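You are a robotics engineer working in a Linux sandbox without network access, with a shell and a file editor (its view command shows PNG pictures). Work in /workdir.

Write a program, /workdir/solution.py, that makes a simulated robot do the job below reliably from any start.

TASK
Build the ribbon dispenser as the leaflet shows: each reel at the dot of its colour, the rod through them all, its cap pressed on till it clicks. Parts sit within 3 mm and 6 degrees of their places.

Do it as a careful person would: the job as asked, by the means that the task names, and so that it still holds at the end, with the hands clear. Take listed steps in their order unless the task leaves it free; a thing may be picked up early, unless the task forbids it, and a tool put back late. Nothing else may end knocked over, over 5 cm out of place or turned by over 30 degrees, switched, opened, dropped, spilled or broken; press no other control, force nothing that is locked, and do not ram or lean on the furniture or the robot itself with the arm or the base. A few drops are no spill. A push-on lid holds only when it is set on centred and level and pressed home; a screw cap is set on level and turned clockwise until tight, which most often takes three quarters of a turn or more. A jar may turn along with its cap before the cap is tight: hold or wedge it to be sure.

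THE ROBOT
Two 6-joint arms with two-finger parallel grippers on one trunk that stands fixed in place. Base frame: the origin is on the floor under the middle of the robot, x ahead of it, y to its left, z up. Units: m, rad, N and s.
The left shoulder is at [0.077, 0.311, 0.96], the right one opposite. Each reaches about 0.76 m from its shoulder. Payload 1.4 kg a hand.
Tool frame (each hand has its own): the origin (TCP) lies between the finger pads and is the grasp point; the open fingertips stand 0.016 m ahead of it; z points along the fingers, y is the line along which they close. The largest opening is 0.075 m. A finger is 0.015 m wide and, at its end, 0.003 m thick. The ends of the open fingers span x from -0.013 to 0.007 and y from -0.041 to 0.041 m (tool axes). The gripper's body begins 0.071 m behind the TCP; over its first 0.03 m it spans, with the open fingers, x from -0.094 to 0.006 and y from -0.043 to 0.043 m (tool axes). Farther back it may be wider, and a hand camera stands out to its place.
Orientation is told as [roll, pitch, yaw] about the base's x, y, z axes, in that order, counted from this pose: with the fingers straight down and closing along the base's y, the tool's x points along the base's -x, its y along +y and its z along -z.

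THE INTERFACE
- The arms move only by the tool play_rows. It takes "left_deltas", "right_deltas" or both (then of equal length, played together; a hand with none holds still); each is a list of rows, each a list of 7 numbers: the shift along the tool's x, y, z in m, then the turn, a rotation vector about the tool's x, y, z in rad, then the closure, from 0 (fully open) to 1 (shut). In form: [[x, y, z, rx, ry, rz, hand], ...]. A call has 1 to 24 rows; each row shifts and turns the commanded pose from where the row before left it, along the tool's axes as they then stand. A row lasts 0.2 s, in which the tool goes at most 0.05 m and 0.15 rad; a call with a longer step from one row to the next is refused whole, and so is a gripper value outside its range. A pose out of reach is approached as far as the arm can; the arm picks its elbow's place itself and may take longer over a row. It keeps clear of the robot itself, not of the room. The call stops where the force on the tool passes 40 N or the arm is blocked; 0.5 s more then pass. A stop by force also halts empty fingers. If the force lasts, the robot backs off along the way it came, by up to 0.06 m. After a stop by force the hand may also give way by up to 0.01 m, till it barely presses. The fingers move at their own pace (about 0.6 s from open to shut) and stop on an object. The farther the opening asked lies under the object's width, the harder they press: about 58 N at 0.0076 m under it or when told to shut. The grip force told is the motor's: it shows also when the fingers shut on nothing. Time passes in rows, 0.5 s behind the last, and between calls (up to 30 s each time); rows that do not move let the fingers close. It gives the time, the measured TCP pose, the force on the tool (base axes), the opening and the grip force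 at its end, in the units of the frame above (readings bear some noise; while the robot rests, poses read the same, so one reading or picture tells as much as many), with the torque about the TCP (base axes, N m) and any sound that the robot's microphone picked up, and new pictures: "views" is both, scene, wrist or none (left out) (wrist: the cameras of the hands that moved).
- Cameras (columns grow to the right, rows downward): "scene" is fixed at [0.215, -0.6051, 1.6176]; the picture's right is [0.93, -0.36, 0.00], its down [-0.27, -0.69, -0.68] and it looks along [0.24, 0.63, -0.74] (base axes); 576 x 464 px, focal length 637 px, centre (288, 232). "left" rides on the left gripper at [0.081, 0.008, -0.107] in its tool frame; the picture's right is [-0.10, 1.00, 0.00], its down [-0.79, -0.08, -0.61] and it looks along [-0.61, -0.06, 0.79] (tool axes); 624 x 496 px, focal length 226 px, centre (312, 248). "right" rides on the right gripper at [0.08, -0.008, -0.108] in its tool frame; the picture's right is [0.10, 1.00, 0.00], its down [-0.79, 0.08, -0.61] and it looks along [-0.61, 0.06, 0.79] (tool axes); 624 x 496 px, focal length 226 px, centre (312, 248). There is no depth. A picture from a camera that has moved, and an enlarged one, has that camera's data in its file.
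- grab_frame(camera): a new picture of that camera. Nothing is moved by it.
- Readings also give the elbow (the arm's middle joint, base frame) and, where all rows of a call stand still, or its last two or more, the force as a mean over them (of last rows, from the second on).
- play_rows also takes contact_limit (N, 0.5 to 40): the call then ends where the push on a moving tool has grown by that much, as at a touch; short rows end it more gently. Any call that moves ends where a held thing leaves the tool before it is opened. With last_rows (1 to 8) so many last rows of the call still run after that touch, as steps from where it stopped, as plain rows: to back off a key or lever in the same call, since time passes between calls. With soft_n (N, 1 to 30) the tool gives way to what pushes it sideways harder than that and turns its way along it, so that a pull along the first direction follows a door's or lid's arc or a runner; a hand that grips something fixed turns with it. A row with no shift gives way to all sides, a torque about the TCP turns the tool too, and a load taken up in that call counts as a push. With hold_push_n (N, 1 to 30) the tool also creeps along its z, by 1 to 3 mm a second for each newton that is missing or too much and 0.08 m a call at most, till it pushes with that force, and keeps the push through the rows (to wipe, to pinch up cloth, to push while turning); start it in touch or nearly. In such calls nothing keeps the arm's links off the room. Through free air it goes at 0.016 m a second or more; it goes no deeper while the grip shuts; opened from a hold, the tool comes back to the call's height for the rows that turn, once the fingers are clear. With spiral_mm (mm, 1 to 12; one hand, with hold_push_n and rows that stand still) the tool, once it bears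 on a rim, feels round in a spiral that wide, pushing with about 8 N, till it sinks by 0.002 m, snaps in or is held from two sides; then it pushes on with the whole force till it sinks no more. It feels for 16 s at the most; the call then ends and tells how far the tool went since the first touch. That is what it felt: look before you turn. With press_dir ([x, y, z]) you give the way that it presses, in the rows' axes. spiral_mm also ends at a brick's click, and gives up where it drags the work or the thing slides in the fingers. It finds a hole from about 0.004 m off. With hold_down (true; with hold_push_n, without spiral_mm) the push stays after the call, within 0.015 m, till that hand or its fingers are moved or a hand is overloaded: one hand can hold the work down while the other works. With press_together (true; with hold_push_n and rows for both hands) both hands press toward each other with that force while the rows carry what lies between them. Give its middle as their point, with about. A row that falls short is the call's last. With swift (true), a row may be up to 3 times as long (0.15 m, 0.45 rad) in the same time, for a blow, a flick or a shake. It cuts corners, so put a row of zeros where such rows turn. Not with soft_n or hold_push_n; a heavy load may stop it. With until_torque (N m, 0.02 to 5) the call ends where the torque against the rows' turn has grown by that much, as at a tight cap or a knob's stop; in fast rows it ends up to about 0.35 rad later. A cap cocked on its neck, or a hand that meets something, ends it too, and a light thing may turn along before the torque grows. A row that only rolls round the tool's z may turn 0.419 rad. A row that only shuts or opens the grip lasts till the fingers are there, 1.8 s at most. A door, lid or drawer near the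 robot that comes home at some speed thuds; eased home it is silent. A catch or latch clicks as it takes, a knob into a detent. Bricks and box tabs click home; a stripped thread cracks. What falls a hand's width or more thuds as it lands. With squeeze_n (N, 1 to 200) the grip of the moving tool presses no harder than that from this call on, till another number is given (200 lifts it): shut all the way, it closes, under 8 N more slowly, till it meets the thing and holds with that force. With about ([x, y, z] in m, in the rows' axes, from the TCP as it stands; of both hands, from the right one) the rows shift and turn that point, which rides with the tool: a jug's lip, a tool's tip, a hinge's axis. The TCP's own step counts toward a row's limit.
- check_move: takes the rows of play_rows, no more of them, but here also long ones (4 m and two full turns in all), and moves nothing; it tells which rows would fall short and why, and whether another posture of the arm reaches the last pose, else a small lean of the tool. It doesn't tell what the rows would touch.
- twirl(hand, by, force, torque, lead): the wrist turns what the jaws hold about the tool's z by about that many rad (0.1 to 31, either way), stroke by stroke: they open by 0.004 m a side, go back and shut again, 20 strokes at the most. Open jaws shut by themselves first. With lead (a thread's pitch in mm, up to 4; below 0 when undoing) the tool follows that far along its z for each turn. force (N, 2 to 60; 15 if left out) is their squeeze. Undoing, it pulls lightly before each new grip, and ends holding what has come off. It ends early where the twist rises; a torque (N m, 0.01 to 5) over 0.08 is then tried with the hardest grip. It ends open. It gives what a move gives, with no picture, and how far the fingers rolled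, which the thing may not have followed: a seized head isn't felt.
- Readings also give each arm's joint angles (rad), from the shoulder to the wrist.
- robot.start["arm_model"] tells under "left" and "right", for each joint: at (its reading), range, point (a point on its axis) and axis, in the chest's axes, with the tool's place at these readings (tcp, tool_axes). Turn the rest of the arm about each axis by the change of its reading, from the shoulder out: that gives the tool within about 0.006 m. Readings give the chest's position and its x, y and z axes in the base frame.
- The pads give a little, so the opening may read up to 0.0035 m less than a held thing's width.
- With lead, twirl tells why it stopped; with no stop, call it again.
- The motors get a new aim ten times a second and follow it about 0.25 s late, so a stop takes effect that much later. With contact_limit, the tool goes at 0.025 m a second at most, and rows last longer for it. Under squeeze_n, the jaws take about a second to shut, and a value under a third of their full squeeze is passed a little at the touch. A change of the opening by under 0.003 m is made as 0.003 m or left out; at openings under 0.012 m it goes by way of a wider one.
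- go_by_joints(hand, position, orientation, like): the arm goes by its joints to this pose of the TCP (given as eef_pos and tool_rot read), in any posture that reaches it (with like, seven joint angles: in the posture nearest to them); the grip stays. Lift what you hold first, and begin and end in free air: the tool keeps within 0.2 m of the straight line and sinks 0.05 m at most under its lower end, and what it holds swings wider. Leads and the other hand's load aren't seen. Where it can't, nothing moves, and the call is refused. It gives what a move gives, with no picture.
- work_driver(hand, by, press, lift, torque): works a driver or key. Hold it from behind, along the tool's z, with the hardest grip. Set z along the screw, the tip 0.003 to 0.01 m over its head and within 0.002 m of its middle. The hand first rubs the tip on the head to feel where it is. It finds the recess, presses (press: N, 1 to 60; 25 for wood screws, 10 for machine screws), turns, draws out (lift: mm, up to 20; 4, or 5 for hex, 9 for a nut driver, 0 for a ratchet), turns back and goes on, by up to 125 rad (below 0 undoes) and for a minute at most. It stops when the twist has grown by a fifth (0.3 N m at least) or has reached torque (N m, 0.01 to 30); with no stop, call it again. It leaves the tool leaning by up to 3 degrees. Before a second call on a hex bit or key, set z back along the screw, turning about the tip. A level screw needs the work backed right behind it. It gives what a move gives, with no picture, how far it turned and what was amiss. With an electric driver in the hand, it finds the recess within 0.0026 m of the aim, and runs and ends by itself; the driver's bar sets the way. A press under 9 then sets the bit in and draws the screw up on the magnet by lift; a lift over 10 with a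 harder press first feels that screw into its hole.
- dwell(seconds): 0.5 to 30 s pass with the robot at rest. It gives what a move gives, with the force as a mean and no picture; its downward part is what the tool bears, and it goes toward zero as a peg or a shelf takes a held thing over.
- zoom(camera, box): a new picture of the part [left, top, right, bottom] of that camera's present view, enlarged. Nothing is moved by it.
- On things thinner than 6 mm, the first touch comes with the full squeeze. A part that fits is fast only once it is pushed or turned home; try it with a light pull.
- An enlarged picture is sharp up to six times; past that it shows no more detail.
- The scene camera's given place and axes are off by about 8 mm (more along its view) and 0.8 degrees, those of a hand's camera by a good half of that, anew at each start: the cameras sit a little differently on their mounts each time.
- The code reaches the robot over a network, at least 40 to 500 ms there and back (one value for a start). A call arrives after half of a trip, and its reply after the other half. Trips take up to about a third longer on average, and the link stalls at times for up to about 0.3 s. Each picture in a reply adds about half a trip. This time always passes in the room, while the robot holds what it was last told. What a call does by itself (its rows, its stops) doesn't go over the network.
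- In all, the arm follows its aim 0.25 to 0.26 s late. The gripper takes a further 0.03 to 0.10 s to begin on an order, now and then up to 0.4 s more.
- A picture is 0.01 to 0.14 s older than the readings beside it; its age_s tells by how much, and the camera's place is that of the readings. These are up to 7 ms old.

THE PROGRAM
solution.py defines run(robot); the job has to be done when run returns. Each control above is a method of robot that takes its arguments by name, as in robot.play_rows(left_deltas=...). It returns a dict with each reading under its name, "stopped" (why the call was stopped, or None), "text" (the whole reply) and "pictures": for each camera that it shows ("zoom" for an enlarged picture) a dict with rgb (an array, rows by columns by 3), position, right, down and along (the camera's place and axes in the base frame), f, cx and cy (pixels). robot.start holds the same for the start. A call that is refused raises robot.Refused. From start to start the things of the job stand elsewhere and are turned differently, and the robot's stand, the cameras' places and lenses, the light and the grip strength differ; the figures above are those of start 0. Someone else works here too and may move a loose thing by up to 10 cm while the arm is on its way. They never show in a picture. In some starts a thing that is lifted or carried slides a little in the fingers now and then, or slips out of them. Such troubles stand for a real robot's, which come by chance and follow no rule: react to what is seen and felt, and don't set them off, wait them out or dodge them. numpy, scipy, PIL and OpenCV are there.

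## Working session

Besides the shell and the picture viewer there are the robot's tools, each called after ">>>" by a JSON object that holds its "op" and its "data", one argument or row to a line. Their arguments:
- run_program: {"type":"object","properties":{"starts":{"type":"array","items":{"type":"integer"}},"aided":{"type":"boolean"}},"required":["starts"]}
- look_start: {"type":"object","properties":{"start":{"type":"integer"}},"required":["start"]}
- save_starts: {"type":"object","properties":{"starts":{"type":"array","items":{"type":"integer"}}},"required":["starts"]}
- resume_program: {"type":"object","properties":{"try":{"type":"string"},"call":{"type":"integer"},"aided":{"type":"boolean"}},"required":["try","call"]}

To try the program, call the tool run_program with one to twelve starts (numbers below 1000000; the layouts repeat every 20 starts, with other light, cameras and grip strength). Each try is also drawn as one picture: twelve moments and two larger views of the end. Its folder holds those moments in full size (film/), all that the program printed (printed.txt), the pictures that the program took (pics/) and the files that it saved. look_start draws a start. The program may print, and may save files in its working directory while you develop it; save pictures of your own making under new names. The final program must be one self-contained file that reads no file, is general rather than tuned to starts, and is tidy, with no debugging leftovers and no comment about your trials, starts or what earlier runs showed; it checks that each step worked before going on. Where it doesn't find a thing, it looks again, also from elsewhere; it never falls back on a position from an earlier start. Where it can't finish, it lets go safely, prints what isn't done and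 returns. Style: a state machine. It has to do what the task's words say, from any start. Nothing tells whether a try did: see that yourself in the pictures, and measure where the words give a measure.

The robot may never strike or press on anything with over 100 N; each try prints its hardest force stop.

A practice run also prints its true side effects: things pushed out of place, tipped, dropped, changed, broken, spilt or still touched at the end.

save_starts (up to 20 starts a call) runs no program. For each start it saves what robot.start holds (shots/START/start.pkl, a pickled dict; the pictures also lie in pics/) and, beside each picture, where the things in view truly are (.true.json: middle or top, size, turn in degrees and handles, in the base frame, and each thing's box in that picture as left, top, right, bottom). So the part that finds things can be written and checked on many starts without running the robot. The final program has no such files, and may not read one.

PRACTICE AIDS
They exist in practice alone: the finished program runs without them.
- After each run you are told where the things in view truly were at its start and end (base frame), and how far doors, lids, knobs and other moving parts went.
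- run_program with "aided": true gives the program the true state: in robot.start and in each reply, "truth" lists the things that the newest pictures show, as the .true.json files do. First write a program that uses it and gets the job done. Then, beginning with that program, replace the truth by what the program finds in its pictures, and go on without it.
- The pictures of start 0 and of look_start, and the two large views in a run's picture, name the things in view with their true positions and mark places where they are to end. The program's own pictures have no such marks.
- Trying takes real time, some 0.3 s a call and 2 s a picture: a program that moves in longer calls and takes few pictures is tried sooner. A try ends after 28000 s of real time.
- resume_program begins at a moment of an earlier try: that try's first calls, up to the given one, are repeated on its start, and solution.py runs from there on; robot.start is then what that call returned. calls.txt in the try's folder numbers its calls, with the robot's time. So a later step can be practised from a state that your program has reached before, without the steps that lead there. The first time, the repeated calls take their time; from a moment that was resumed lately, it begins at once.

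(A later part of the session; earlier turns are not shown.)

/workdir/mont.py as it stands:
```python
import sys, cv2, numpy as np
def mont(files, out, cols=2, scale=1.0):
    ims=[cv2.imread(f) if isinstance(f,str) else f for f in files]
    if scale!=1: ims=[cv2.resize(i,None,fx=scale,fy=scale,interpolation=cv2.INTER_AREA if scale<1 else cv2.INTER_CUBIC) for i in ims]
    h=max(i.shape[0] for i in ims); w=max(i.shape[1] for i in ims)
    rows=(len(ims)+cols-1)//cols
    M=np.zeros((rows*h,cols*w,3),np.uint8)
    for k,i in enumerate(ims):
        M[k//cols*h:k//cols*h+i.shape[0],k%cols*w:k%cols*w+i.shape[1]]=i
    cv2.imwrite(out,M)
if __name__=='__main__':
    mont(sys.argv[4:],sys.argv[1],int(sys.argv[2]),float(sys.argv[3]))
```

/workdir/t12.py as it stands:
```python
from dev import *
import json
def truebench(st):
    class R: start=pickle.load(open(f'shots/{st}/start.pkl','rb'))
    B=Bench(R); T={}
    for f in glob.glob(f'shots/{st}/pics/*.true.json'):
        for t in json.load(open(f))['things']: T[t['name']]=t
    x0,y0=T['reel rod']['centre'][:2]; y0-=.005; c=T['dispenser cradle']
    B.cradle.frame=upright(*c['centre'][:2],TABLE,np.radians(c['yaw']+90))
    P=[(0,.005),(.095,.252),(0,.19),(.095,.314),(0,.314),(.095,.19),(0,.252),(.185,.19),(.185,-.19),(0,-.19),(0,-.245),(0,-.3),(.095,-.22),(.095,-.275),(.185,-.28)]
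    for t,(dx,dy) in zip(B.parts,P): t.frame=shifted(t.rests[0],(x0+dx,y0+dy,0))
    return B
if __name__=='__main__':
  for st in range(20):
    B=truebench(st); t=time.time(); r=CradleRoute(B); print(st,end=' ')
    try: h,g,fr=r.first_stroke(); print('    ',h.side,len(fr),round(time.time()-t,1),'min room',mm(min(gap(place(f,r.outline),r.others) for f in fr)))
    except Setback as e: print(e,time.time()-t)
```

```bash
cd /workdir && cat src/g_cradle.py src/h_carry.py src/i_plates.py
```

```text
# ---------------------------------------------------------------- turning the cradle

END_WALL, END_WALL_THICKNESS = 0.1156, 0.0117
WALL_OPENING = 0.026
CELL, TURNS = 0.01, 48


class CradleRoute:
    """A way to drag the cradle by its end walls until its dots face the robot, within reach of both arms.

    A node is the cradle's x and y in cells and its heading in parts of a full turn."""

    def __init__(self, bench):
        self.others = bench.bodies(bench.cradle)
        self.outline = np.array(lattice((-CRADLE_HALF_WIDTH, CRADLE_HALF_WIDTH, 9),
                                        (-CRADLE_HALF_LENGTH, CRADLE_HALF_LENGTH, 25), (0.018, 0.018, 1)))
        stocked = [frame[0, 3] for _, frame in self.others]
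        self.near = min(stocked) - 0.03
        self.far = max(max(stocked) + 0.1, place(bench.cradle.frame, self.outline)[:, 0].max())
        self.grips = []
        for hand, end, yaw, pitch in itertools.product(bench.hands, (-1, 1), (0, np.pi), (0.0, 0.3, 0.6)):
            fingertips = pose((0, end * END_WALL, 0.0175), tool_axes(yaw, pitch))
            self.grips.append((hand, fingertips @ pose((0, 0, -0.016))))
        frame = bench.cradle.frame
        self.start = (*map(round, frame[:2, 3] / CELL), round(heading(frame) / (2 * np.pi) * TURNS) % TURNS)
        self.goal = min(itertools.product(range(36, 66), range(-12, 13), (0,)),
                        key=lambda node: np.hypot(node[0] - 36, 0.5 * node[1]) + 1000 * max(0, 0.03 - self.room(node)))

    @staticmethod
    def frame(node):
        return upright(node[0] * CELL, node[1] * CELL, TABLE + CRADLE_FOOT, node[2] * 2 * np.pi / TURNS)

    @functools.cache
    def room(self, node):
        """How far the cradle stays from the other things and from the unknown parts of the table."""
        points = place(self.frame(node), self.outline)
        return min(gap(points, self.others), points[:, 0].min() - self.near, self.far + 0.018 - points[:, 0].max())

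    def can_hold(self, node, index):
        hand, grip = self.grips[index]
        tool = self.frame(node) @ grip
        return (hand.leeway(shifted(tool, 0.02 * Z)) > 0.02
                and gap(place(tool, gripper_points(WALL_OPENING)), self.others) > 0.007)

    def first_stroke(self):
        """The hand, its grip and the cradle's poses for the first stroke of the cheapest route."""
        def estimate(node):
            turn = min(node[2], TURNS - node[2])
            return 2 * (1.5 * turn + abs(node[0] - self.goal[0]) + abs(node[1] - self.goal[1]))

        free = -1
        queue, seen = [(0.0, 0.0, ((self.start, free),))], set()
        while queue and len(seen) < 40000:
            _, cost, path = heapq.heappop(queue)
            node, grip = path[-1]
            if path[-1] in seen:
                continue
            seen.add(path[-1])
            if grip != free and not self.can_hold(node, grip):
                continue
            if node == self.goal:
                stroke = list(itertools.takewhile(lambda state: state[1] != free, path[1:]))
                note("route", len(seen), [(a, b) for a, b in path if b == free], node, len(path))
                return (*self.grips[stroke[0][1]], [self.frame(node) for node, _ in stroke])
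            if grip == free:
                moves = [(node, index, 1.0) for index in range(len(self.grips))]
            else:
                moves = [(node, free, 15.0)]
                for step, price in zip(np.r_[np.eye(3), -np.eye(3)].astype(int), (1, 1, 1.5) * 2):
                    after = (node[0] + step[0], node[1] + step[1], (node[2] + step[2]) % TURNS)
                    if self.room(after) > min(0.006, self.room(node)):
                        moves.append((after, grip, price + 1000 * max(0, 0.018 - self.room(after))))
            for after, held, price in moves:
                heapq.heappush(queue, (cost + price + estimate(after), cost + price, (*path, (after, held))))
        raise Setback("there is no room to turn the cradle")


def drag_cradle(bench, hand, grip, frames):
    """Takes the cradle by an end wall and drags it through the frames."""
    cradle = bench.cradle
    hand.set_opening(WALL_OPENING)
    bench.other(hand).park()
    hand.travel(hand.lifted(cradle.frame @ grip, TABLE + 0.07))
    bench.confirm(hand, cradle)
    hand.move(shifted(cradle.frame @ grip, 0.017 * Z), 0.01)
    hand.settle(shifted(cradle.frame @ grip, 0.017 * Z), 0.002)
    hand.move(cradle.frame @ grip, 0.006)
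    hand.settle(cradle.frame @ grip, 0.002, tries=2)
    held = inverse(hand.tool) @ cradle.frame
    if hand.grip(END_WALL_THICKNESS):
        for frame in frames[1:] + frames[-1:]:
            hand.move(shifted(frame @ inverse(held), 0.003 * Z), 0.008)
            note("drag", mm(difference(hand.tool @ held, frame)), hand.opening, hand.force)
            if not hand.holds(END_WALL_THICKNESS):
                break
        cradle.frame = levelled(hand.tool @ held, cradle.rests)
        hand.relax()
    hand.set_opening(WALL_OPENING)
    hand.move(shifted(hand.tool, 0.02 * Z), 0.008)
    hand.travel(hand.vantage(cradle.frame[:3, 3], 0.24))
    bench.confirm(hand, cradle, reach=0.025)


# ---------------------------------------------------------------- taking and carrying

IN_HAND = (0.004, 0.0003, 0.004, 0.005, 0.08, 0.005)  # the spread of a flat thing's pose between the fingers
HALF_TURN = upright(0, 0, 0, np.pi)


def fingertips_at(point, *angles):
    """The tool's pose with its fingertips at the point."""
    return pose(point, tool_axes(*angles)) @ pose((0, 0, -0.016))


def has_room(hand, tool, opening, bodies, margin=0.003):
    """Whether the arm reaches this pose and the way up from it, and the gripper touches nothing there."""
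    points = place(tool, gripper_points(opening))
    return (min(hand.leeway(tool), hand.leeway(shifted(tool, 0.035 * Z))) > 0.03
            and points[:, 2].min() > TABLE + 0.002 and gap(points, bodies) > margin)


def plan_face_grip(bench, thing, seat, height, opening):
    """A hand, and its pose in the thing's frame, to carry a flat thing to its seat by its faces."""
    others = bench.bodies(thing, bench.cradle, *(part for part in bench.parts if part.seat is not None))
    goal = bench.cradle.frame @ seat
    hands = sorted(bench.hands, key=lambda hand: -hand.outward * thing.frame[1, 3])
    for pitch, hand, turn in itertools.product(np.arange(0.1, 0.9, 0.05), hands, (np.eye(4), HALF_TURN)):
        grip = fingertips_at(Z * height, 0.0, pitch)
        if has_room(hand, thing.frame @ turn @ grip, opening, others) and has_room(hand, goal @ grip, 0.01, others):
            thing.frame = thing.frame @ turn
            return hand, grip
    raise Setback(f"no hand can take the {thing.name} to its place")


class Load:
    """A thing in a hand. Held is its pose in the tool frame."""

    def __init__(self, bench, hand, thing, width):
        self.bench, self.hand, self.thing, self.width = bench, hand, thing, width
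        self.held = self.origin = None

    @property
    def frame(self):
        return self.hand.tool @ self.held

    def tool_for(self, frame):
        return frame @ inverse(self.held)

    def approach(self, grip, opening):
        """Brings the open fingers just above the thing, and tells how far they are from the grip."""
        hand, thing = self.hand, self.thing
        rise = Z * (place(thing.frame, thing.shape.bounds)[:, 2].max() + 0.028 - (thing.frame @ grip)[2, 3])
        self.bench.other(hand).give_way(thing.frame @ grip)
        hand.set_opening(opening)
        hand.travel(shifted(thing.frame @ grip, rise))
        return rise

    def grasp(self, grip, rise, squeeze=200):
        """Lowers the fingers round the thing and grips it."""
        hand, thing = self.hand, self.thing
        hand.move(shifted(thing.frame @ grip, rise), 0.01)
        hand.settle(shifted(thing.frame @ grip, rise), 0.002, tries=3)
        hand.move(thing.frame @ grip, 0.008)
        hand.settle(thing.frame @ grip, 0.002, tries=3)
        before = hand.tool
        if not hand.grip(self.width, squeeze):
            raise Setback(f"the {thing.name} is not between the fingers", thing)
        offset = difference(inverse(before) @ thing.frame, inverse(grip))
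        note("taken", mm(offset), mm(difference(hand.tool, before)), hand.opening)
        self.held = shifted(inverse(grip), offset[:3] * (1, 0, 1))
        self.origin = thing.frame
        self.bench.loads.append(self)

    def take(self, grip, opening, squeeze=200):
        """Looks at a loose thing from just above it, grips it and lifts it off its holder."""
        rise = self.approach(grip, opening)
        self.bench.confirm(self.hand, self.thing)
        self.grasp(grip, rise, squeeze)
        self.thing.frame = None
        self.hand.move(shifted(self.hand.tool, 0.015 * Z), 0.005)
        self.check()

    def carry(self, frame):
        """Takes the load to this pose, above everything on the table."""
        hanging = self.hand.tool[2, 3] - self.corners[:, 2].min()
        self.hand.travel(self.tool_for(frame), max(CLEAR_HEIGHT, TABLE + 0.1 + hanging))
        self.check()

    def check(self):
        if not self.hand.holds(self.width):
            self.bench.loads.remove(self)
            raise Setback(f"the {self.thing.name} has slipped out of the fingers", self.thing)

    @property
    def corners(self):
        return place(self.frame, np.vstack(self.thing.shape.corners))

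    def sight_cradle(self):
        """Measures where the cradle is as this hand's camera sees it."""
        view, self.bench.cradle.frame = self.bench.close_view(self.hand, self.corners, [(self.thing.shape, self.frame)])
        return view

    def side_view(self):
        """A view of the load from the other hand, brought in line with the cradle."""
        bench = self.bench
        view, cradle = bench.close_view(bench.other(self.hand), self.corners, [(self.thing.shape, self.frame)])
        view.register(cradle, bench.cradle.frame)
        return view

    def measure(self, views, spread):
        """Finds how the load sits in the fingers, and tells whether it was clearly seen."""
        bench, shape = self.bench, self.thing.shape
        sighting = locate(shape, self.frame, spread, views, bench.bodies(), 0.01)
        note("measure", round(sighting.score, 2), sighting.count, mm(difference(sighting.frame, self.frame)))
        if sighting.score < 0.7: keep("measure")
        for view in views: show("load", view, [(bench.cradle.shape, bench.cradle.frame), (shape, sighting.frame)], bench.bodies(bench.cradle))
        if sighting.score > SURE:
            self.held = inverse(self.hand.tool) @ sighting.frame
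        return sighting.score > SURE

    def release(self, spare, seat=None):
        """Lets go of the load, at its seat if one is given, and draws the fingers out."""
        hand, thing = self.hand, self.thing
        thing.frame, thing.seat = self.frame, seat
        hand.set_opening(min(FULL_OPENING, self.width + spare))
        self.bench.loads.remove(self)
        hand.move(shifted(hand.tool, 0.035 * Z), 0.01)


# ---------------------------------------------------------------- plates and reels

SLOT_DEPTH = WALL_TOP - FLOOR_TOP
TILT = 0.08
# Where the plate's lower corner is aimed from try to try: across the cradle and along it.
SLOT_AIMS = ((2, 0), (2, 0), (3, 1), (3, -1), (5, 0), (0, 0), (2, 2), (2, -2), (4, 1), (4, -1))
BAY_AIMS = (0, 0, 1.5, -1.5, 3, -3)


def slot_plate(bench, plate, seat):
    """Sets a board or divider into its slot: one corner first, then upright, then home."""
    low, high = plate.shape.bounds
    width, corner = high[1] - low[1], np.array([low[0], 0, low[2]])
    hand, grip = plan_face_grip(bench, plate, seat, high[2] - 0.018, width + 0.02)
    load = Load(bench, hand, plate, width)

    def poised(across, along, height, tilt=0.0):
        offset = pose(corner + (across, along, height), rotation(-Y * tilt)) @ pose(-corner)
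        return bench.cradle.frame @ seat @ offset

    def lower(*where):
        hand.move(load.tool_for(poised(*where)), 0.004, free=False)
        load.check()
        note("   lower", mm(place(inverse(bench.cradle.frame @ seat) @ load.frame, corner) - corner), mm(rotation_vector((inverse(bench.cradle.frame @ seat) @ load.frame)[:3, :3])).round(), hand.force)
        return place(inverse(poised(0, 0, 0)) @ load.frame, np.zeros(3))[2]

    load.take(grip, width + 0.02)
    bench.watch(bench.other(hand), poised(0, 0, 0.015)[:3, 3])
    load.carry(poised(0, 0, SLOT_DEPTH + 0.018, TILT))
    for across, along in np.array(SLOT_AIMS) / 1000:
        own = load.sight_cradle()
        load.measure([load.side_view(), own], IN_HAND)
        hand.move(load.tool_for(poised(across, along, SLOT_DEPTH + 0.004, TILT)), 0.008)
        hand.settle(load.tool_for(poised(across, along, SLOT_DEPTH + 0.004, TILT)), (0.0015, 0.0008, 0.003),
                    place(load.held, corner))
        note("   hover", mm(place(inverse(bench.cradle.frame @ seat) @ load.frame, corner) - corner))
        lower(across, along, SLOT_DEPTH - 0.008, TILT)
        if lower(-0.003, 0, SLOT_DEPTH - 0.013) < SLOT_DEPTH - 0.004 and lower(0, 0, -0.009) < 0.003:
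            hand.relax()
            load.release(0.01, seat)
            return bench.examine(hand, plate)
        hand.move(load.tool_for(poised(0, 0, SLOT_DEPTH + 0.01)), 0.006, free=False)
    raise Setback(f"the {plate.name} does not go into its slot")


def lay_reel(bench, reel, seat):
    """Lowers a reel between its plates as far as the fingers can follow, and lets it settle."""
    depth = 0.009
    hand, grip = plan_face_grip(bench, reel, seat, REEL_RADIUS - depth, REEL_WIDTH + 0.02)
    load = Load(bench, hand, reel, REEL_WIDTH)
    plate_top = FLOOR_TOP + (BOARD_HEIGHT if abs(seat[1, 3]) > 2 * PITCH else DIVIDER_HEIGHT) - seat[2, 3]
    lowest = plate_top - REEL_RADIUS + depth

    def poised(along, height):
        return bench.cradle.frame @ seat @ pose((0, along, height))

    def height():
        return (inverse(poised(0, 0)) @ load.frame)[2, 3]

    load.take(grip, REEL_WIDTH + 0.02, 25)
    bench.other(hand).give_way(poised(0, 0))
    load.carry(poised(0, plate_top + REEL_RADIUS + 0.014))
    for along in np.array(BAY_AIMS) / 1000:
        load.sight_cradle()
        hover = min(plate_top + REEL_RADIUS + 0.002, height())
        hand.move(load.tool_for(poised(along, hover)), 0.008)
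        hand.settle(load.tool_for(poised(along, hover)), (0.003, 0.0008, 0.004), place(load.held, -REEL_RADIUS * Z))
        note("   hover", mm(difference(load.frame, poised(0, 0))))
        for level in np.linspace(hover, lowest, int((hover - lowest) / 0.011) + 2)[1:]:
            hand.move(load.tool_for(poised(along * (level > plate_top), level)), 0.006, free=False)
            load.check()
            note("   low", mm(difference(load.frame, poised(0, 0))), mm(level), hand.force)
            if height() > level + 0.007:
                break
        if height() < lowest + 0.007:
            load.release(0.008, seat)
            return bench.examine(hand, reel)
        hand.move(load.tool_for(poised(0, height() + 0.007)), 0.006, free=False)
    raise Setback(f"the {reel.name} does not go into its bay")
```

```bash
cd /workdir && cat src/j_rod.py src/k_cap.py src/y_job.py; echo ------; cat devlog.py e20.py; echo -----; cat dev.py t19.py
```

```text
# ---------------------------------------------------------------- the rod

AXIS_HEIGHT = FLOOR_TOP + HOLE_HEIGHT
BOARD_FACE = BOARD_SLOT + BOARD_THICKNESS / 2
END_GAP = 0.0025  # between each board and the head or the cap
ROD_SEAT = pose((0, BOARD_FACE + END_GAP + HEAD_LENGTH - ROD_HALF_LENGTH, AXIS_HEIGHT))
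ROD_TIP = np.array([0, -ROD_HALF_LENGTH, 0])
STROKE = 2 * ROD_HALF_LENGTH - HEAD_LENGTH - END_GAP
ROD_IN_HAND = (0.005, 0.003, 0.005, 0.04, 0.001, 0.03)
END_LEAN = 0.55
DIP = 0.01  # so that the rod rides on the dividers and does not lift them
# How the rod's tip is aimed from try to try: across the cradle and upward.
ROD_AIMS = ((0, 0), (0, 0), (0, 2), (2, 0), (-2, 0), (0, -2), (0, 4), (3, 3), (-3, 3))


def end_grip(hand, inner_end, depth):
    """The tool's pose to hold the head or the cap, leaning away from the dispenser.

    The fingers keep behind the part's inner end and reach this depth below its axis."""
    axes = tool_axes(hand.outward * np.pi / 2, -END_LEAN)
    front, lowest = axes @ (0.0057, 0, 0.016), axes @ (-0.0048, 0, 0.016)
    return pose((0, inner_end + hand.outward * 0.002 - front[1], -depth - lowest[2]), axes)


def least_roll(hand, grip, frames):
    """The least turn about the part's axis with which the arm reaches all the frames."""
    for angle in np.arange(0, 0.9, 0.05):
        roll = pose(axes=rotation(-Y * angle))
        if all(hand.leeway(frame @ roll @ grip) > 0.06 for frame in frames):
            return roll
    raise Setback(f"the {hand.side} hand cannot reach that far")


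def thread_rod(bench):
    """Takes the rod by its head and feeds it in from the red end."""
    hand, observer, rod, cradle = bench.left, bench.right, bench.rod, bench.cradle
    load = Load(bench, hand, rod, 2 * HEAD_RADIUS)
    grip = end_grip(hand, ROD_HALF_LENGTH - HEAD_LENGTH, 0.007)
    first = least_roll(hand, grip, [rod.frame, shifted(rod.frame, 0.04 * Z)])
    roll = least_roll(hand, grip, [cradle.frame @ ROD_SEAT @ pose(out * Y) for out in (0, STROKE + 0.03)])

    def drawn(out, across=0.0, up=0.0):
        """The rod drawn out this far, dipping toward its tip, and the tip aimed aside."""
        inside = max(0.0, STROKE - out)
        aim, pivot = np.array([across, 0, up]), ROD_TIP + inside * Y
        if inside < 0.03:
            swing = pose(pivot + aim, rotation(DIP * X))
        else:
            swing = pose(pivot, rotation(DIP * X + np.cross(aim, Y) / max(inside, 0.06)))
        return cradle.frame @ ROD_SEAT @ pose(out * Y) @ swing @ pose(-pivot) @ roll

    def left_over():
        return place(inverse(cradle.frame @ ROD_SEAT), load.frame[:3, 3])[1]

    def say(tag): note(tag, mm(place(inverse(cradle.frame @ ROD_SEAT) @ load.frame, ROD_TIP) - ROD_TIP), mm(difference(load.frame, drawn(0))[3:]), hand.force, hand.opening)

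    observer.park()
    load.take(first @ grip, 2 * HEAD_RADIUS + 0.02)
    load.held = load.held @ first
    load.carry(drawn(STROKE + 0.025))
    hand.settle(load.tool_for(drawn(STROKE + 0.025)), 0.002, place(load.held, ROD_TIP))
    views = []
    for distance, yaw, pitch, slant in ((0.31, 0.5, 0.6, 0.5), (0.33, 1.1, 0.1, 0.3)):
        observer.travel(observer.vantage(place(load.frame, ROD_TIP), distance, yaw, pitch, slant=slant))
        views.append(load.side_view())
    if not load.measure(views[::-1], ROD_IN_HAND):
        raise Setback("the rod is not clearly seen in the hand")
    middle = place(cradle.frame, [(0, 0.05, 0.04)])
    correction = cradle.frame @ inverse(bench.close_view(observer, middle)[1])
    hand.move(load.tool_for(drawn(STROKE + 0.006)), 0.008)
    hand.settle(load.tool_for(drawn(STROKE + 0.006)), (0.001, 0.003, 0.001), place(load.held, ROD_TIP)); say("poised")
    for across, up in np.array(ROD_AIMS) / 1000:
        while True:
            out = max(left_over() - 0.017, -0.001)
            target = load.tool_for(drawn(out, across, up))
            hand.move(target, 0.007)
            hand.settle(target, (0.0015, 0.02, 0.0012), tries=3)
            load.check()
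            cradle.frame = correction @ bench.close_view(observer, middle, reach=0.022)[1]; say(f"in {mm(out)}")
            if left_over() < 0.002:
                load.release(0.016, ROD_SEAT)
                return bench.examine(hand, rod, -ROD_TIP)
            if left_over() > out + 0.008 or out < 0:
                break
        hand.move(load.tool_for(drawn(left_over() + 0.008)), 0.007, free=False); say("back")
    raise Setback("the rod does not go through")


# ---------------------------------------------------------------- the cap

CAP_SEAT = pose((0, -BOARD_FACE - END_GAP - CAP_LENGTH / 2, AXIS_HEIGHT))
CAP_IN_HAND = (0.0005, 0.003, 0.002, 0.02, 0.001, 0.01)
# Where the cap is aimed from try to try: across the cradle and upward.
CAP_AIMS = ((0, -1), (0, 1), (0, -3), (2, -1), (-2, -1), (0, 3))
HARDEST_PRESS = 34.0


class Push:
    """Lets a soft arm push along a line through its load without bending away from it."""

    def __init__(self, load, point, direction):
        self.hand, self.direction = load.hand, direction
        self.point = pose(place(load.held, point))
        self.target = self.hand.tool @ self.point
        self.bias = np.zeros(6)

    @property
    def advance(self):
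        return self.direction @ difference(self.hand.tool @ self.point, self.target)[:3]

    def rows(self, force):
        """Rows after which each joint's command leads by just the torque that the force needs."""
        hand = self.hand
        tool, rates = hand.tool_at(hand.joints)
        rates[:3] += np.cross(rates[3:].T, tool[:3, :3] @ self.point[:3, 3]).T
        error = difference(shifted(self.target, self.advance * self.direction), tool @ self.point)
        note("    ", hand.side, mm(self.advance), mm(error), hand.force, hand.opening)
        self.bias += np.linalg.solve(rates, error * np.repeat((0.1, 0.4), 3))
        lead = np.linalg.solve(rates, error) + self.bias + force * self.direction @ rates[:3] / JOINT_STIFFNESS
        start, end = hand.command, hand.chain.forward(hand.joints + lead)[0]
        return hand.rows([between(start, end, share) for share in (0.25, 0.5, 0.75, 1.0)])


def press_home(bench, rod, cap):
    """Presses the cap and the rod's head toward each other, ever harder, and tells whether it clicked."""
    along = bench.cradle.frame[:3, 1]
    pushes = Push(rod, -ROD_TIP, -along), Push(cap, np.zeros(3), along)

    def press(force):
        note("force", force)
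        reply = rod.hand.robot.play_rows(**{push.hand.side + "_deltas": push.rows(force) for push in pushes})
        for push in pushes:
            push.hand.follow(reply)
        return reply

    clicked = False
    for force in np.arange(4.0, HARDEST_PRESS + 1, 3.0):
        reply = press(force)
        clicked = any(sound in str(reply.get("heard")) for sound in ("snap", "click"))
        if reply["stopped"]:
            return clicked
        if clicked or max(push.advance for push in pushes) > 0.012 + 0.0004 * force:
            break
    for eased in np.linspace(force, 0, int(force / 7) + 2)[1:]:
        press(eased)
    return clicked


def hold_head(bench):
    """Grips the head of the threaded rod."""
    hand, rod = bench.left, bench.rod
    load = Load(bench, hand, rod, 2 * HEAD_RADIUS)
    rod.frame = bench.cradle.frame @ ROD_SEAT
    grip = end_grip(hand, ROD_HALF_LENGTH - HEAD_LENGTH, 0.006)
    grip = least_roll(hand, grip, [rod.frame, shifted(rod.frame, 0.04 * Z)]) @ grip
    rise = load.approach(grip, 2 * HEAD_RADIUS + 0.016)
    offset = bench.examine(hand, rod, -ROD_TIP)
    rod.frame = bench.cradle.frame @ shifted(ROD_SEAT, offset[:3] * (1, 1, 0) - 0.001 * Z)
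    load.grasp(grip, rise)
    return load


def fit_cap(bench):
    """Slides the cap onto the rod's tip, presses it home against the other hand and centres the rod."""
    hand, cap, cradle = bench.right, bench.cap, bench.cradle
    load = Load(bench, hand, cap, 2 * CAP_RADIUS)
    grip = end_grip(hand, CAP_LENGTH / 2, 0.0055)
    first = least_roll(hand, grip, [cap.frame, shifted(cap.frame, 0.04 * Z)])
    roll = least_roll(hand, grip, [cradle.frame @ CAP_SEAT @ pose(-out * Y) for out in (0, 0.04)])

    def poised(out, across=0.0, up=-0.001):
        return load.tool_for(cradle.frame @ CAP_SEAT @ pose((across, -out, up)) @ roll)

    def left_over():
        load.check()
        load.measure([load.sight_cradle()], CAP_IN_HAND)
        note("cap at", mm(place(inverse(cradle.frame @ CAP_SEAT), load.frame[:3, 3])), hand.force)
        return -place(inverse(cradle.frame @ CAP_SEAT), load.frame[:3, 3])[1]

    rod = hold_head(bench)
    load.take(first @ grip, 2 * CAP_RADIUS + 0.016)
    load.held = load.held @ first
    load.carry(cradle.frame @ CAP_SEAT @ pose(-0.028 * Y) @ roll)
    for aim in np.array(CAP_AIMS) / 1000:
        left_over()
        hand.move(poised(0.017, *aim), 0.008)
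        hand.settle(poised(0.017, *aim), (0.001, 0.002, 0.001), load.held[:3, 3])
        for out in (0.007, -0.001):
            hand.move(poised(out, *aim), 0.005, free=False)
        if left_over() < 0.0075 and press_home(bench, rod, load):
            break
        hand.move(poised(0.02), 0.006, free=False)
    else:
        raise Setback("the cap does not click")
    rod.release(0.016, ROD_SEAT)
    for _ in range(4):
        if abs(left_over()) < 0.0008:
            break
        hand.move(between(hand.tool, poised(0), 0.8), 0.005)
    load.release(0.016, CAP_SEAT)
    bench.examine(hand, cap, tolerance=0.003)


# ---------------------------------------------------------------- the job

def seat_at(y):
    return pose((0, y, AXIS_HEIGHT))


class Job:
    """The state machine. Each state is a method that returns the next state."""

    def __init__(self, robot):
        self.bench = Bench(robot)

    def calibrate(self):
        bench = self.bench
        bench.cradle.frame = None
        for hand in bench.hands:
            hand.forget_calibration()
            hand.park()
        for hand in (bench.right, bench.left):
            bench.other(hand).park()
            bench.calibrate(hand)
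        return self.find_parts

    def find_parts(self):
        self.bench.survey()
        return self.turn_cradle

    def turn_cradle(self):
        route = CradleRoute(self.bench)
        error = difference(self.bench.cradle.frame, route.frame(route.goal))
        note("cradle off", mm(error))
        if np.linalg.norm(error[:2]) < 0.015 and abs(error[5]) < 0.08:
            return self.fit_boards
        drag_cradle(self.bench, *route.first_stroke())
        return self.turn_cradle

    def fit_next(self, things, places, order):
        """Slots one more of these plates into the first free place, and tells whether there was one."""
        taken = [thing.seat[1, 3] for thing in things if thing.seat is not None]
        loose = [thing for thing in things if thing.seat is None]
        if loose:
            slot_plate(self.bench, min(loose, key=lambda thing: thing.frame[:2, 3] @ order),
                       seat_at(next(y for y in places if y not in taken)))
        return bool(loose)

    def fit_boards(self):
        busy = self.fit_next(self.bench.boards, (BOARD_SLOT, -BOARD_SLOT), (0, -1))
        return self.fit_boards if busy else self.fit_dividers

    def fit_dividers(self):
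        busy = self.fit_next(self.bench.dividers, PITCH * np.arange(-2, 3), (1, -0.3))
        return self.fit_dividers if busy else self.fit_reels

    def fit_reels(self):
        loose = [reel for reel in self.bench.reels if reel.seat is None]
        if not loose:
            return self.fit_rod
        reel = min(loose, key=lambda reel: reel.frame[:2, 3] @ (1, 0.3))
        lay_reel(self.bench, reel, seat_at(bay(self.bench.reels.index(reel))))
        return self.fit_reels

    def fit_rod(self):
        if self.bench.rod.seat is None:
            thread_rod(self.bench)
        return self.fit_cap

    def fit_cap(self):
        if self.bench.cap.seat is None:
            fit_cap(self.bench)
        return self.finish

    def finish(self):
        for hand in self.bench.hands:
            hand.park()
------


# ---- dev helpers
import pickle, time, traceback
np.set_printoptions(precision=2, suppress=True, linewidth=200)
LOG = []
SHOWN = [0]
def show(name, v, bodies, others=()):
    im = v.rgb[..., ::-1].copy()
    for j, (sh, T) in enumerate(bodies):
        for p in visible_edges(sh, T, v, [b for i, b in enumerate(bodies) if i != j] + list(others))[1]:
            cv2.circle(im, tuple(int(a) for a in np.round(p)), 1, [(0, 255, 0), (255, 0, 255), (255, 255, 0)][j % 3], -1)
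    SHOWN[0] += 1
    cv2.imwrite(f"ov{SHOWN[0]:03d}_{name}.jpg", im)
def mm(a): return (np.asarray(a) * 1e3).round(1)
def dump(): pickle.dump(LOG, open('log.pkl', 'wb'))
CALLS = [0]
def note(*a):
    with open('notes.txt', 'a') as f: print(f'[{CALLS[0]}]', *a, file=f)
class Counting:
    def __init__(s, robot): s.robot, s.start, s.Refused = robot, robot.start, robot.Refused
    def __getattr__(s, name):
        def call(**kw):
            CALLS[0] += 1
            r = getattr(s.robot, name)(**kw)
            odd = [l for l in r['text'].split('\n') if not l.startswith(('t:', 'left_', 'right_', 'left joints', 'right joints', 'chest', 'stops so far'))]
            if odd and name not in ('zoom', 'grab_frame'): note('REPLY', name, ' | '.join(odd)[:300], [k for k in r if not k.startswith(('left', 'right', 'chest')) and k not in ('t', 'text', 'stopped', 'pictures')])
            return r
        return call
def save_state(B, name):
    pickle.dump(dict(call=CALLS[0], things=[(t.frame, t.seat) for t in (B.cradle, *B.parts)],
        hands=[{k: v for k, v in h.__dict__.items() if k not in ('robot', 'chain', 'reply')} for h in B.hands],
        start={k: ({c: {**p, 'rgb': p['rgb']} for c, p in v.items()} if k == 'pictures' else v) for k, v in B.left.robot.start.items()}), open(f'state_{name}.pkl', 'wb'))
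    note('STATE', name)
def load_state(robot, path):
    d = pickle.load(open(path, 'rb')); now = robot.start; robot.start = d['start']; B = Bench(robot); CALLS[0] = d['call']
    for t, (f, s) in zip((B.cradle, *B.parts), d['things']): t.frame, t.seat = f, s
    for h, v in zip(B.hands, d['hands']): h.__dict__.update(v)
    return B
_look = Hand.look
def _logged(self, points=None):
    v = _look(self, points)
    if RECORD[0]: LOG.append(dict(side=self.side, call=CALLS[0], tag=RECORD[0], picture=dict(rgb=v.rgb, f=v.focal, cx=v.centre[0] + .5, cy=v.centre[1] + .5), frame=v.frame, white=v.white, opening=self.opening, mount=self.mount, tool=self.tool, joints=self.joints))
    return v
RECORD = [None]
Hand.look = _logged
_steer = Hand.steer
TRACE = [False]
def _traced(self, goal, *a, **k):
    q0, c0 = self.joints, self.chain.solve(self.command, self.joints)
    r = _steer(self, goal, *a, **k)
    if TRACE[0]: note('      steer want', mm(goal - q0).round(), 'got', mm(self.joints - q0).round(), 'miss mm', mm(self.tool[:3, 3] - self.tool_at(goal)[0][:3, 3]))
    return r
Hand.steer = _traced
_locate = locate
LAST = [None]
def _bare(o): return {k: v for k, v in o.__dict__.items() if k not in ('edges', 'colour_maps', 'image', 'blinds')}
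def locate(*a, **k):
    LAST[0] = (a, k); return _locate(*a, **k)
def keep(tag):
    a, k = LAST[0]; others = a[4] if len(a) > 4 else k.get('others', ()); reach = a[5] if len(a) > 5 else k.get('reach', 0)
    pickle.dump(dict(shape=_bare(a[0]), guess=a[1], spread=a[2], views=[(_bare(v), [(_bare(s), f) for s, f in v.blinds]) for v in a[3]],
                     others=[(_bare(s), f) for s, f in others], reach=reach), open(f'keep{CALLS[0]:04d}_{tag}.pkl', 'wb'))
def run(robot):
    robot=Counting(robot); job=Job(robot); state=job.calibrate; t0=time.time(); last=None
    while state:
        note('=====',state.__name__, round(time.time()-t0))
        if state.__name__!=last and last and not job.bench.loads: save_state(job.bench,state.__name__)
        last=state.__name__
        try: state=state()
        except Setback as e:
            print(last,CALLS[0],e); note('SETBACK',e); save_state(job.bench,'setback')
            cv2.imwrite('setback_scene.jpg',robot.grab_frame(camera='scene')['pictures']['scene']['rgb'][...,::-1])
            for h in job.bench.hands: show('setback',h.look(),[])
            return
    print('done',CALLS[0],round(time.time()-t0))
-----
import glob,pickle,sys,time
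for f in sorted(glob.glob('/workdir/src/[a-y]_*.py')): exec(compile(open(f).read(),f,'exec'))
from mont import mont
np.set_printoptions(precision=2,suppress=True,linewidth=200)
def overlay(v,bodies,others=(),k=2,crop=None):
    im=cv2.resize(v.rgb[...,::-1],None,fx=k,fy=k,interpolation=cv2.INTER_CUBIC)
    for j,(sh,T) in enumerate(bodies):
        for p in visible_edges(sh,T,v,[b for i,b in enumerate(bodies) if i!=j]+list(others))[1]: cv2.circle(im,tuple(np.round((p+0.5)*k-0.5).astype(int)),1,[(0,255,0),(255,0,255),(255,255,0)][j%3],-1)
    return im if crop is None else im[crop[1]*k:crop[3]*k,crop[0]*k:crop[2]*k]
def rpy2R(r): return Rotation.from_euler('xyz',r).as_matrix()@np.diag([-1.,1,-1])

def note(*a): print(*a)
def mm(a): return (np.asarray(a)*1e3).round(1)
def show(*a,**k): pass
def logview(e): return View(e['picture'],e['frame'],e['white'],[(gripper_shape(e['opening']),inverse(e['mount']))])
def keep(*a): pass
def unkeep(path):
    d=pickle.load(open(path,'rb'))
    def sh(x): s=Shape.__new__(Shape); s.__dict__.update(x); return s
    vs=[View(dict(rgb=v['rgb'],f=v['focal'],cx=v['centre'][0]+.5,cy=v['centre'][1]+.5),v['frame'],v['white'],[(sh(s),f) for s,f in b]) for v,b in d['views']]
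    return sh(d['shape']),d['guess'],d['spread'],vs,[(sh(s),f) for s,f in d['others']],d['reach']
from dev import *
sh,g,sp,vs,ot,reach=unkeep(sys.argv[1]); print(mm(g[:3,3]),mm(vs[0].frame[:3,3]),vs[0].focal,vs[0].centre,reach)
s=locate(sh,g,sp,vs,ot,reach); print(s.score,s.count,mm(difference(s.frame,g)),'colour',colour_share(sh,s.frame,vs,ot))
ims=[overlay(v,[(sh,f)],ot,k=1) for v in vs for f in (g,s.frame)]
cv2.imwrite('v/a.png',np.hstack(ims))
```

```bash
cd /workdir && ls runs | tail -12; ls runs/028_start2 | head -40; ls runs/028_start2/pics | head -50; cat runs/028_start2/notes.txt | cut -c1-200 | tail -60; cat t13.py t14.py | head -60
```

```text
022_start3
023_start3
024_start3
025_start3
026_start3
027_start3
028_start0
028_start1
028_start2
028_start4
028_start6
028_start7
calls.txt
film
film.png
notes.txt
ov001_survey.jpg
ov002_survey.jpg
ov003_survey.jpg
ov004_setback.jpg
ov005_setback.jpg
pics
printed.txt
setback_scene.jpg
solution.py
state_find_parts.pkl
state_setback.pkl
000_left.json
000_left.png
000_right.json
000_right.png
000_scene.json
000_scene.png
005_right.json
005_right.png
008_zoom.json
008_zoom.png
009_right.json
009_right.png
011_right.json
011_right.png
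014_right.json
014_right.png
016_right.json
016_right.png
019_right.json
019_right.png
021_right.json
021_right.png
024_right.json
024_right.png
028_left.json
028_left.png
030_zoom.json
030_zoom.png
031_left.json
031_left.png
034_left.json
034_left.png
037_left.json
037_left.png
039_left.json
039_left.png
042_left.json
042_left.png
044_left.json
044_left.png
047_left.json
047_left.png
049_left.json
049_left.png
052_left.json
052_left.png
054_left.json
054_left.png
056_left.json
056_left.png
[0] ===== calibrate 0
[6] fingers 0.98 [ -2.8   0.1   1.8 -12.    3.4 -15.6]
[7] right 0.88 [ 0.6 -0.4  1.2  4.1 -0.2 -4. ]
[9] right 0.9 [ 1.  -1.8  0.4 -0.5 -2.6 -1.6]
[11] right 0.88 [-2.9  1.7  1.2 -0.  -5.1  1.1]
[13] right 0.87 [-1.6  1.1  2.7  3.1 -3.2 -2.5]
[15] right 0.91 [-1.3 -0.5 -2.1 -1.9  7.8  1.1]
[17] right 0.83 [-1.4  1.6  1.7  0.3  0.5  3. ]
[19] right 0.83 [ 2.3  1.3  0.9  5.6 -0.1 -0.7]
[19] 7 [-4.9  1.8 -4.4 78.9 -8.3 -3.6 22.7 21.9 -5.9 -2.5 -0.6  2.8 -4.6 -3.7  0.3] [ 8.5  8.6 12.1 10.   3.8  9.1  3.1  3.1  3.2  0.3  0.8  0.3  3.   2.6  4.7]
[24] fingers 0.99 [ 7.3 -3.1 -4.8  1.3  1.   6.3]
[25] left 0.92 [ -1.   -1.1   0.8 -12.9  10.9   0.7]
[27] left 0.91 [ -0.1   3.3   0.4 -11.    8.8   5. ]
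[29] left 0.85 [-0.2 -4.7  1.4 -4.   0.4 -4. ]
[31] left 0.9 [ 0.4 -1.4  1.5 -5.8 -1.7  4. ]
[33] left 0.92 [-1.1 -0.1 -2.7  6.2 -8.9  1.8]
[35] left 0.84 [ 0.4 -1.3  2.6 -2.9  3.6 -0.1]
[37] left 0.86 [ 0.3  1.2  0.8 -5.6  3.7  3.2]
[37] 7 [ 24.7  -4.8   2.5 -21.9  73.8 -18.6   1.3  21.5  -0.7   7.2   1.   -7.2  -3.1  -0.2   0.7] [ 8.   8.2 10.5  8.9  4.3  8.6  2.6  3.2  3.1  0.3  0.8  0.4  2.9  3.   4.7]
[37] ===== find_parts 58
[37] STATE find_parts
[54] found rod 0.95 3 [259.8  79.4 756. ] 0
[54] found red reel 0.83 5 [355.6 326.9 764.5] 0
[54] found orange reel 0.87 2 [260.7 266.  764.5] 0
[54] found yellow reel 0.81 4 [355.4 388.  764.5] 0
[54] found green reel 0.86 2 [260.7 389.1 764.5] 0
[54] found blue reel 0.8 5 [355.  265.1 764.5] 0
[54] found end board 0.86 7 [ 442.4 -114.5  768.7] 0
[54] found divider 0.89 3 [ 260.9 -117.   768.7] -180
[54] found divider 0.86 5 [ 354.9 -146.3  768.7] 0
[54] found divider 0.85 5 [ 355.3 -202.7  768.7] 0
[54] found cap 0.9 6 [ 442.4 -205.3  749. ] 0
[62] found purple reel 0.79 3 [260.3 329.  764.5] 0
[62] found end board 0.85 7 [442.5 264.5 768.7] 0
[73] SETBACK not to be seen: divider, divider
[73] STATE setback
from t12 import *
def load(run):
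    st=int(run.split('start')[1])%20
    B=truebench(st); S=pickle.load(open(f'runs/{run}/state_surveyed.pkl','rb'))
    est=S['things'][0][0]; W=est@inverse(B.cradle.frame)
    for t in (B.cradle,*B.parts): t.frame=W@t.frame
    return B,[e for e in pickle.load(open(f'runs/{run}/log.pkl','rb')) if e['tag']=='survey'],W
if __name__=='__main__':
  for run in sys.argv[1:]:
    B,E,W=load(run); V=[logview(e) for e in E]; print(run,mm(difference(W@B.cradle.frame,B.cradle.frame)))
    for t in B.parts:
        out=[]
        for v in V:
            o=B.bodies(t)
            if v.sees(place(t.frame,t.shape.inside),o).mean()>0.7:
                s=locate(t.shape,t.frame,STANDING,[v],o,0.01); d=mm(difference(s.frame,t.frame))
                out.append(f"{s.score:.2f}({d[0]:.0f},{d[1]:.0f},{d[2]:.0f};{BLUR[0]:.1f})")
        print(f'{t.name:12s}',' '.join(out))
from t13 import *
import dev
dev.note=lambda *a:None
for run in sys.argv[1:]:
    B,E,W=load(run); V=[logview(e) for e in E]; true=[t.frame for t in B.parts]
    for v in V: v.frame=shifted(v.frame,Z*.002)
    B.cradle.frame=shifted(B.cradle.frame,Z*.002)
    for t in B.parts: t.frame=None
    for n in (6,8):
        t0=time.time(); B.pick_out(V[:n]); print(run,n,round(time.time()-t0),[t.name for t in B.parts if t.frame is None])
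    print([ (t.name[:3],round(1e3*min(np.linalg.norm((t.frame-f)[:3,3]) for u,f in zip(B.parts,true) if u.name==t.name))) for t in B.parts if t.frame is not None])
```

```bash
cd /workdir && cat t12.py; cat runs/028_start2/calls.txt | tail -45 | cut -c1-140; cat runs/028_start2/pics/049_left.json; python3 mont.py v/a.png 3 0.8 runs/028_start2/ov00[123]_survey.jpg
```

```text
from dev import *
import json
def truebench(st):
    class R: start=pickle.load(open(f'shots/{st}/start.pkl','rb'))
    B=Bench(R); T={}
    for f in glob.glob(f'shots/{st}/pics/*.true.json'):
        for t in json.load(open(f))['things']: T[t['name']]=t
    x0,y0=T['reel rod']['centre'][:2]; y0-=.005; c=T['dispenser cradle']
    B.cradle.frame=upright(*c['centre'][:2],TABLE,np.radians(c['yaw']+90))
    P=[(0,.005),(.095,.252),(0,.19),(.095,.314),(0,.314),(.095,.19),(0,.252),(.185,.19),(.185,-.19),(0,-.19),(0,-.245),(0,-.3),(.095,-.22),(.095,-.275),(.185,-.28)]
    for t,(dx,dy) in zip(B.parts,P): t.frame=shifted(t.rests[0],(x0+dx,y0+dy,0))
    return B
if __name__=='__main__':
  for st in range(20):
    B=truebench(st); t=time.time(); r=CradleRoute(B); print(st,end=' ')
    try: h,g,fr=r.first_stroke(); print('    ',h.side,len(fr),round(time.time()-t,1),'min room',mm(min(gap(place(f,r.outline),r.others) for f in fr)))
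    except Setback as e: print(e,time.time()-t)
32 62.8 s play_rows
33 63.0 s grab_frame
34 66.6 s play_rows
35 66.9 s grab_frame
36 70.0 s play_rows
37 70.2 s grab_frame
38 73.0 s play_rows
39 73.2 s grab_frame
40 75.4 s play_rows
41 75.6 s grab_frame
42 77.5 s play_rows
43 77.7 s grab_frame
44 79.7 s play_rows
45 79.9 s grab_frame
46 82.6 s play_rows
47 85.5 s play_rows
48 85.8 s grab_frame
49 88.0 s play_rows
50 88.3 s grab_frame
51 90.2 s play_rows
52 90.4 s grab_frame
53 92.4 s play_rows
54 92.6 s grab_frame
55 110.4 s play_rows
56 110.7 s grab_frame
57 112.9 s play_rows
58 113.1 s grab_frame
59 115.2 s play_rows
60 115.4 s grab_frame
61 117.6 s play_rows
62 117.8 s grab_frame
63 126.3 s play_rows
64 126.6 s grab_frame
65 129.4 s play_rows
66 129.7 s grab_frame
67 132.5 s play_rows
68 132.7 s grab_frame
69 136.1 s play_rows
70 139.4 s play_rows
71 139.7 s grab_frame
72 142.6 s play_rows
73 142.8 s grab_frame
74 144.7 s grab_frame
75 145.0 s grab_frame
76 145.3 s grab_frame
{"position": [0.2122, 0.1158, 1.0149], "right": [0.0503, 0.9968, -0.0614], "down": [0.8178, -0.0058, 0.5755], "along": [0.5733, -0.0792, -0.8155], "f": 226.3, "cx": 312.0, "cy": 248.0, "age_s": 0.029}
```

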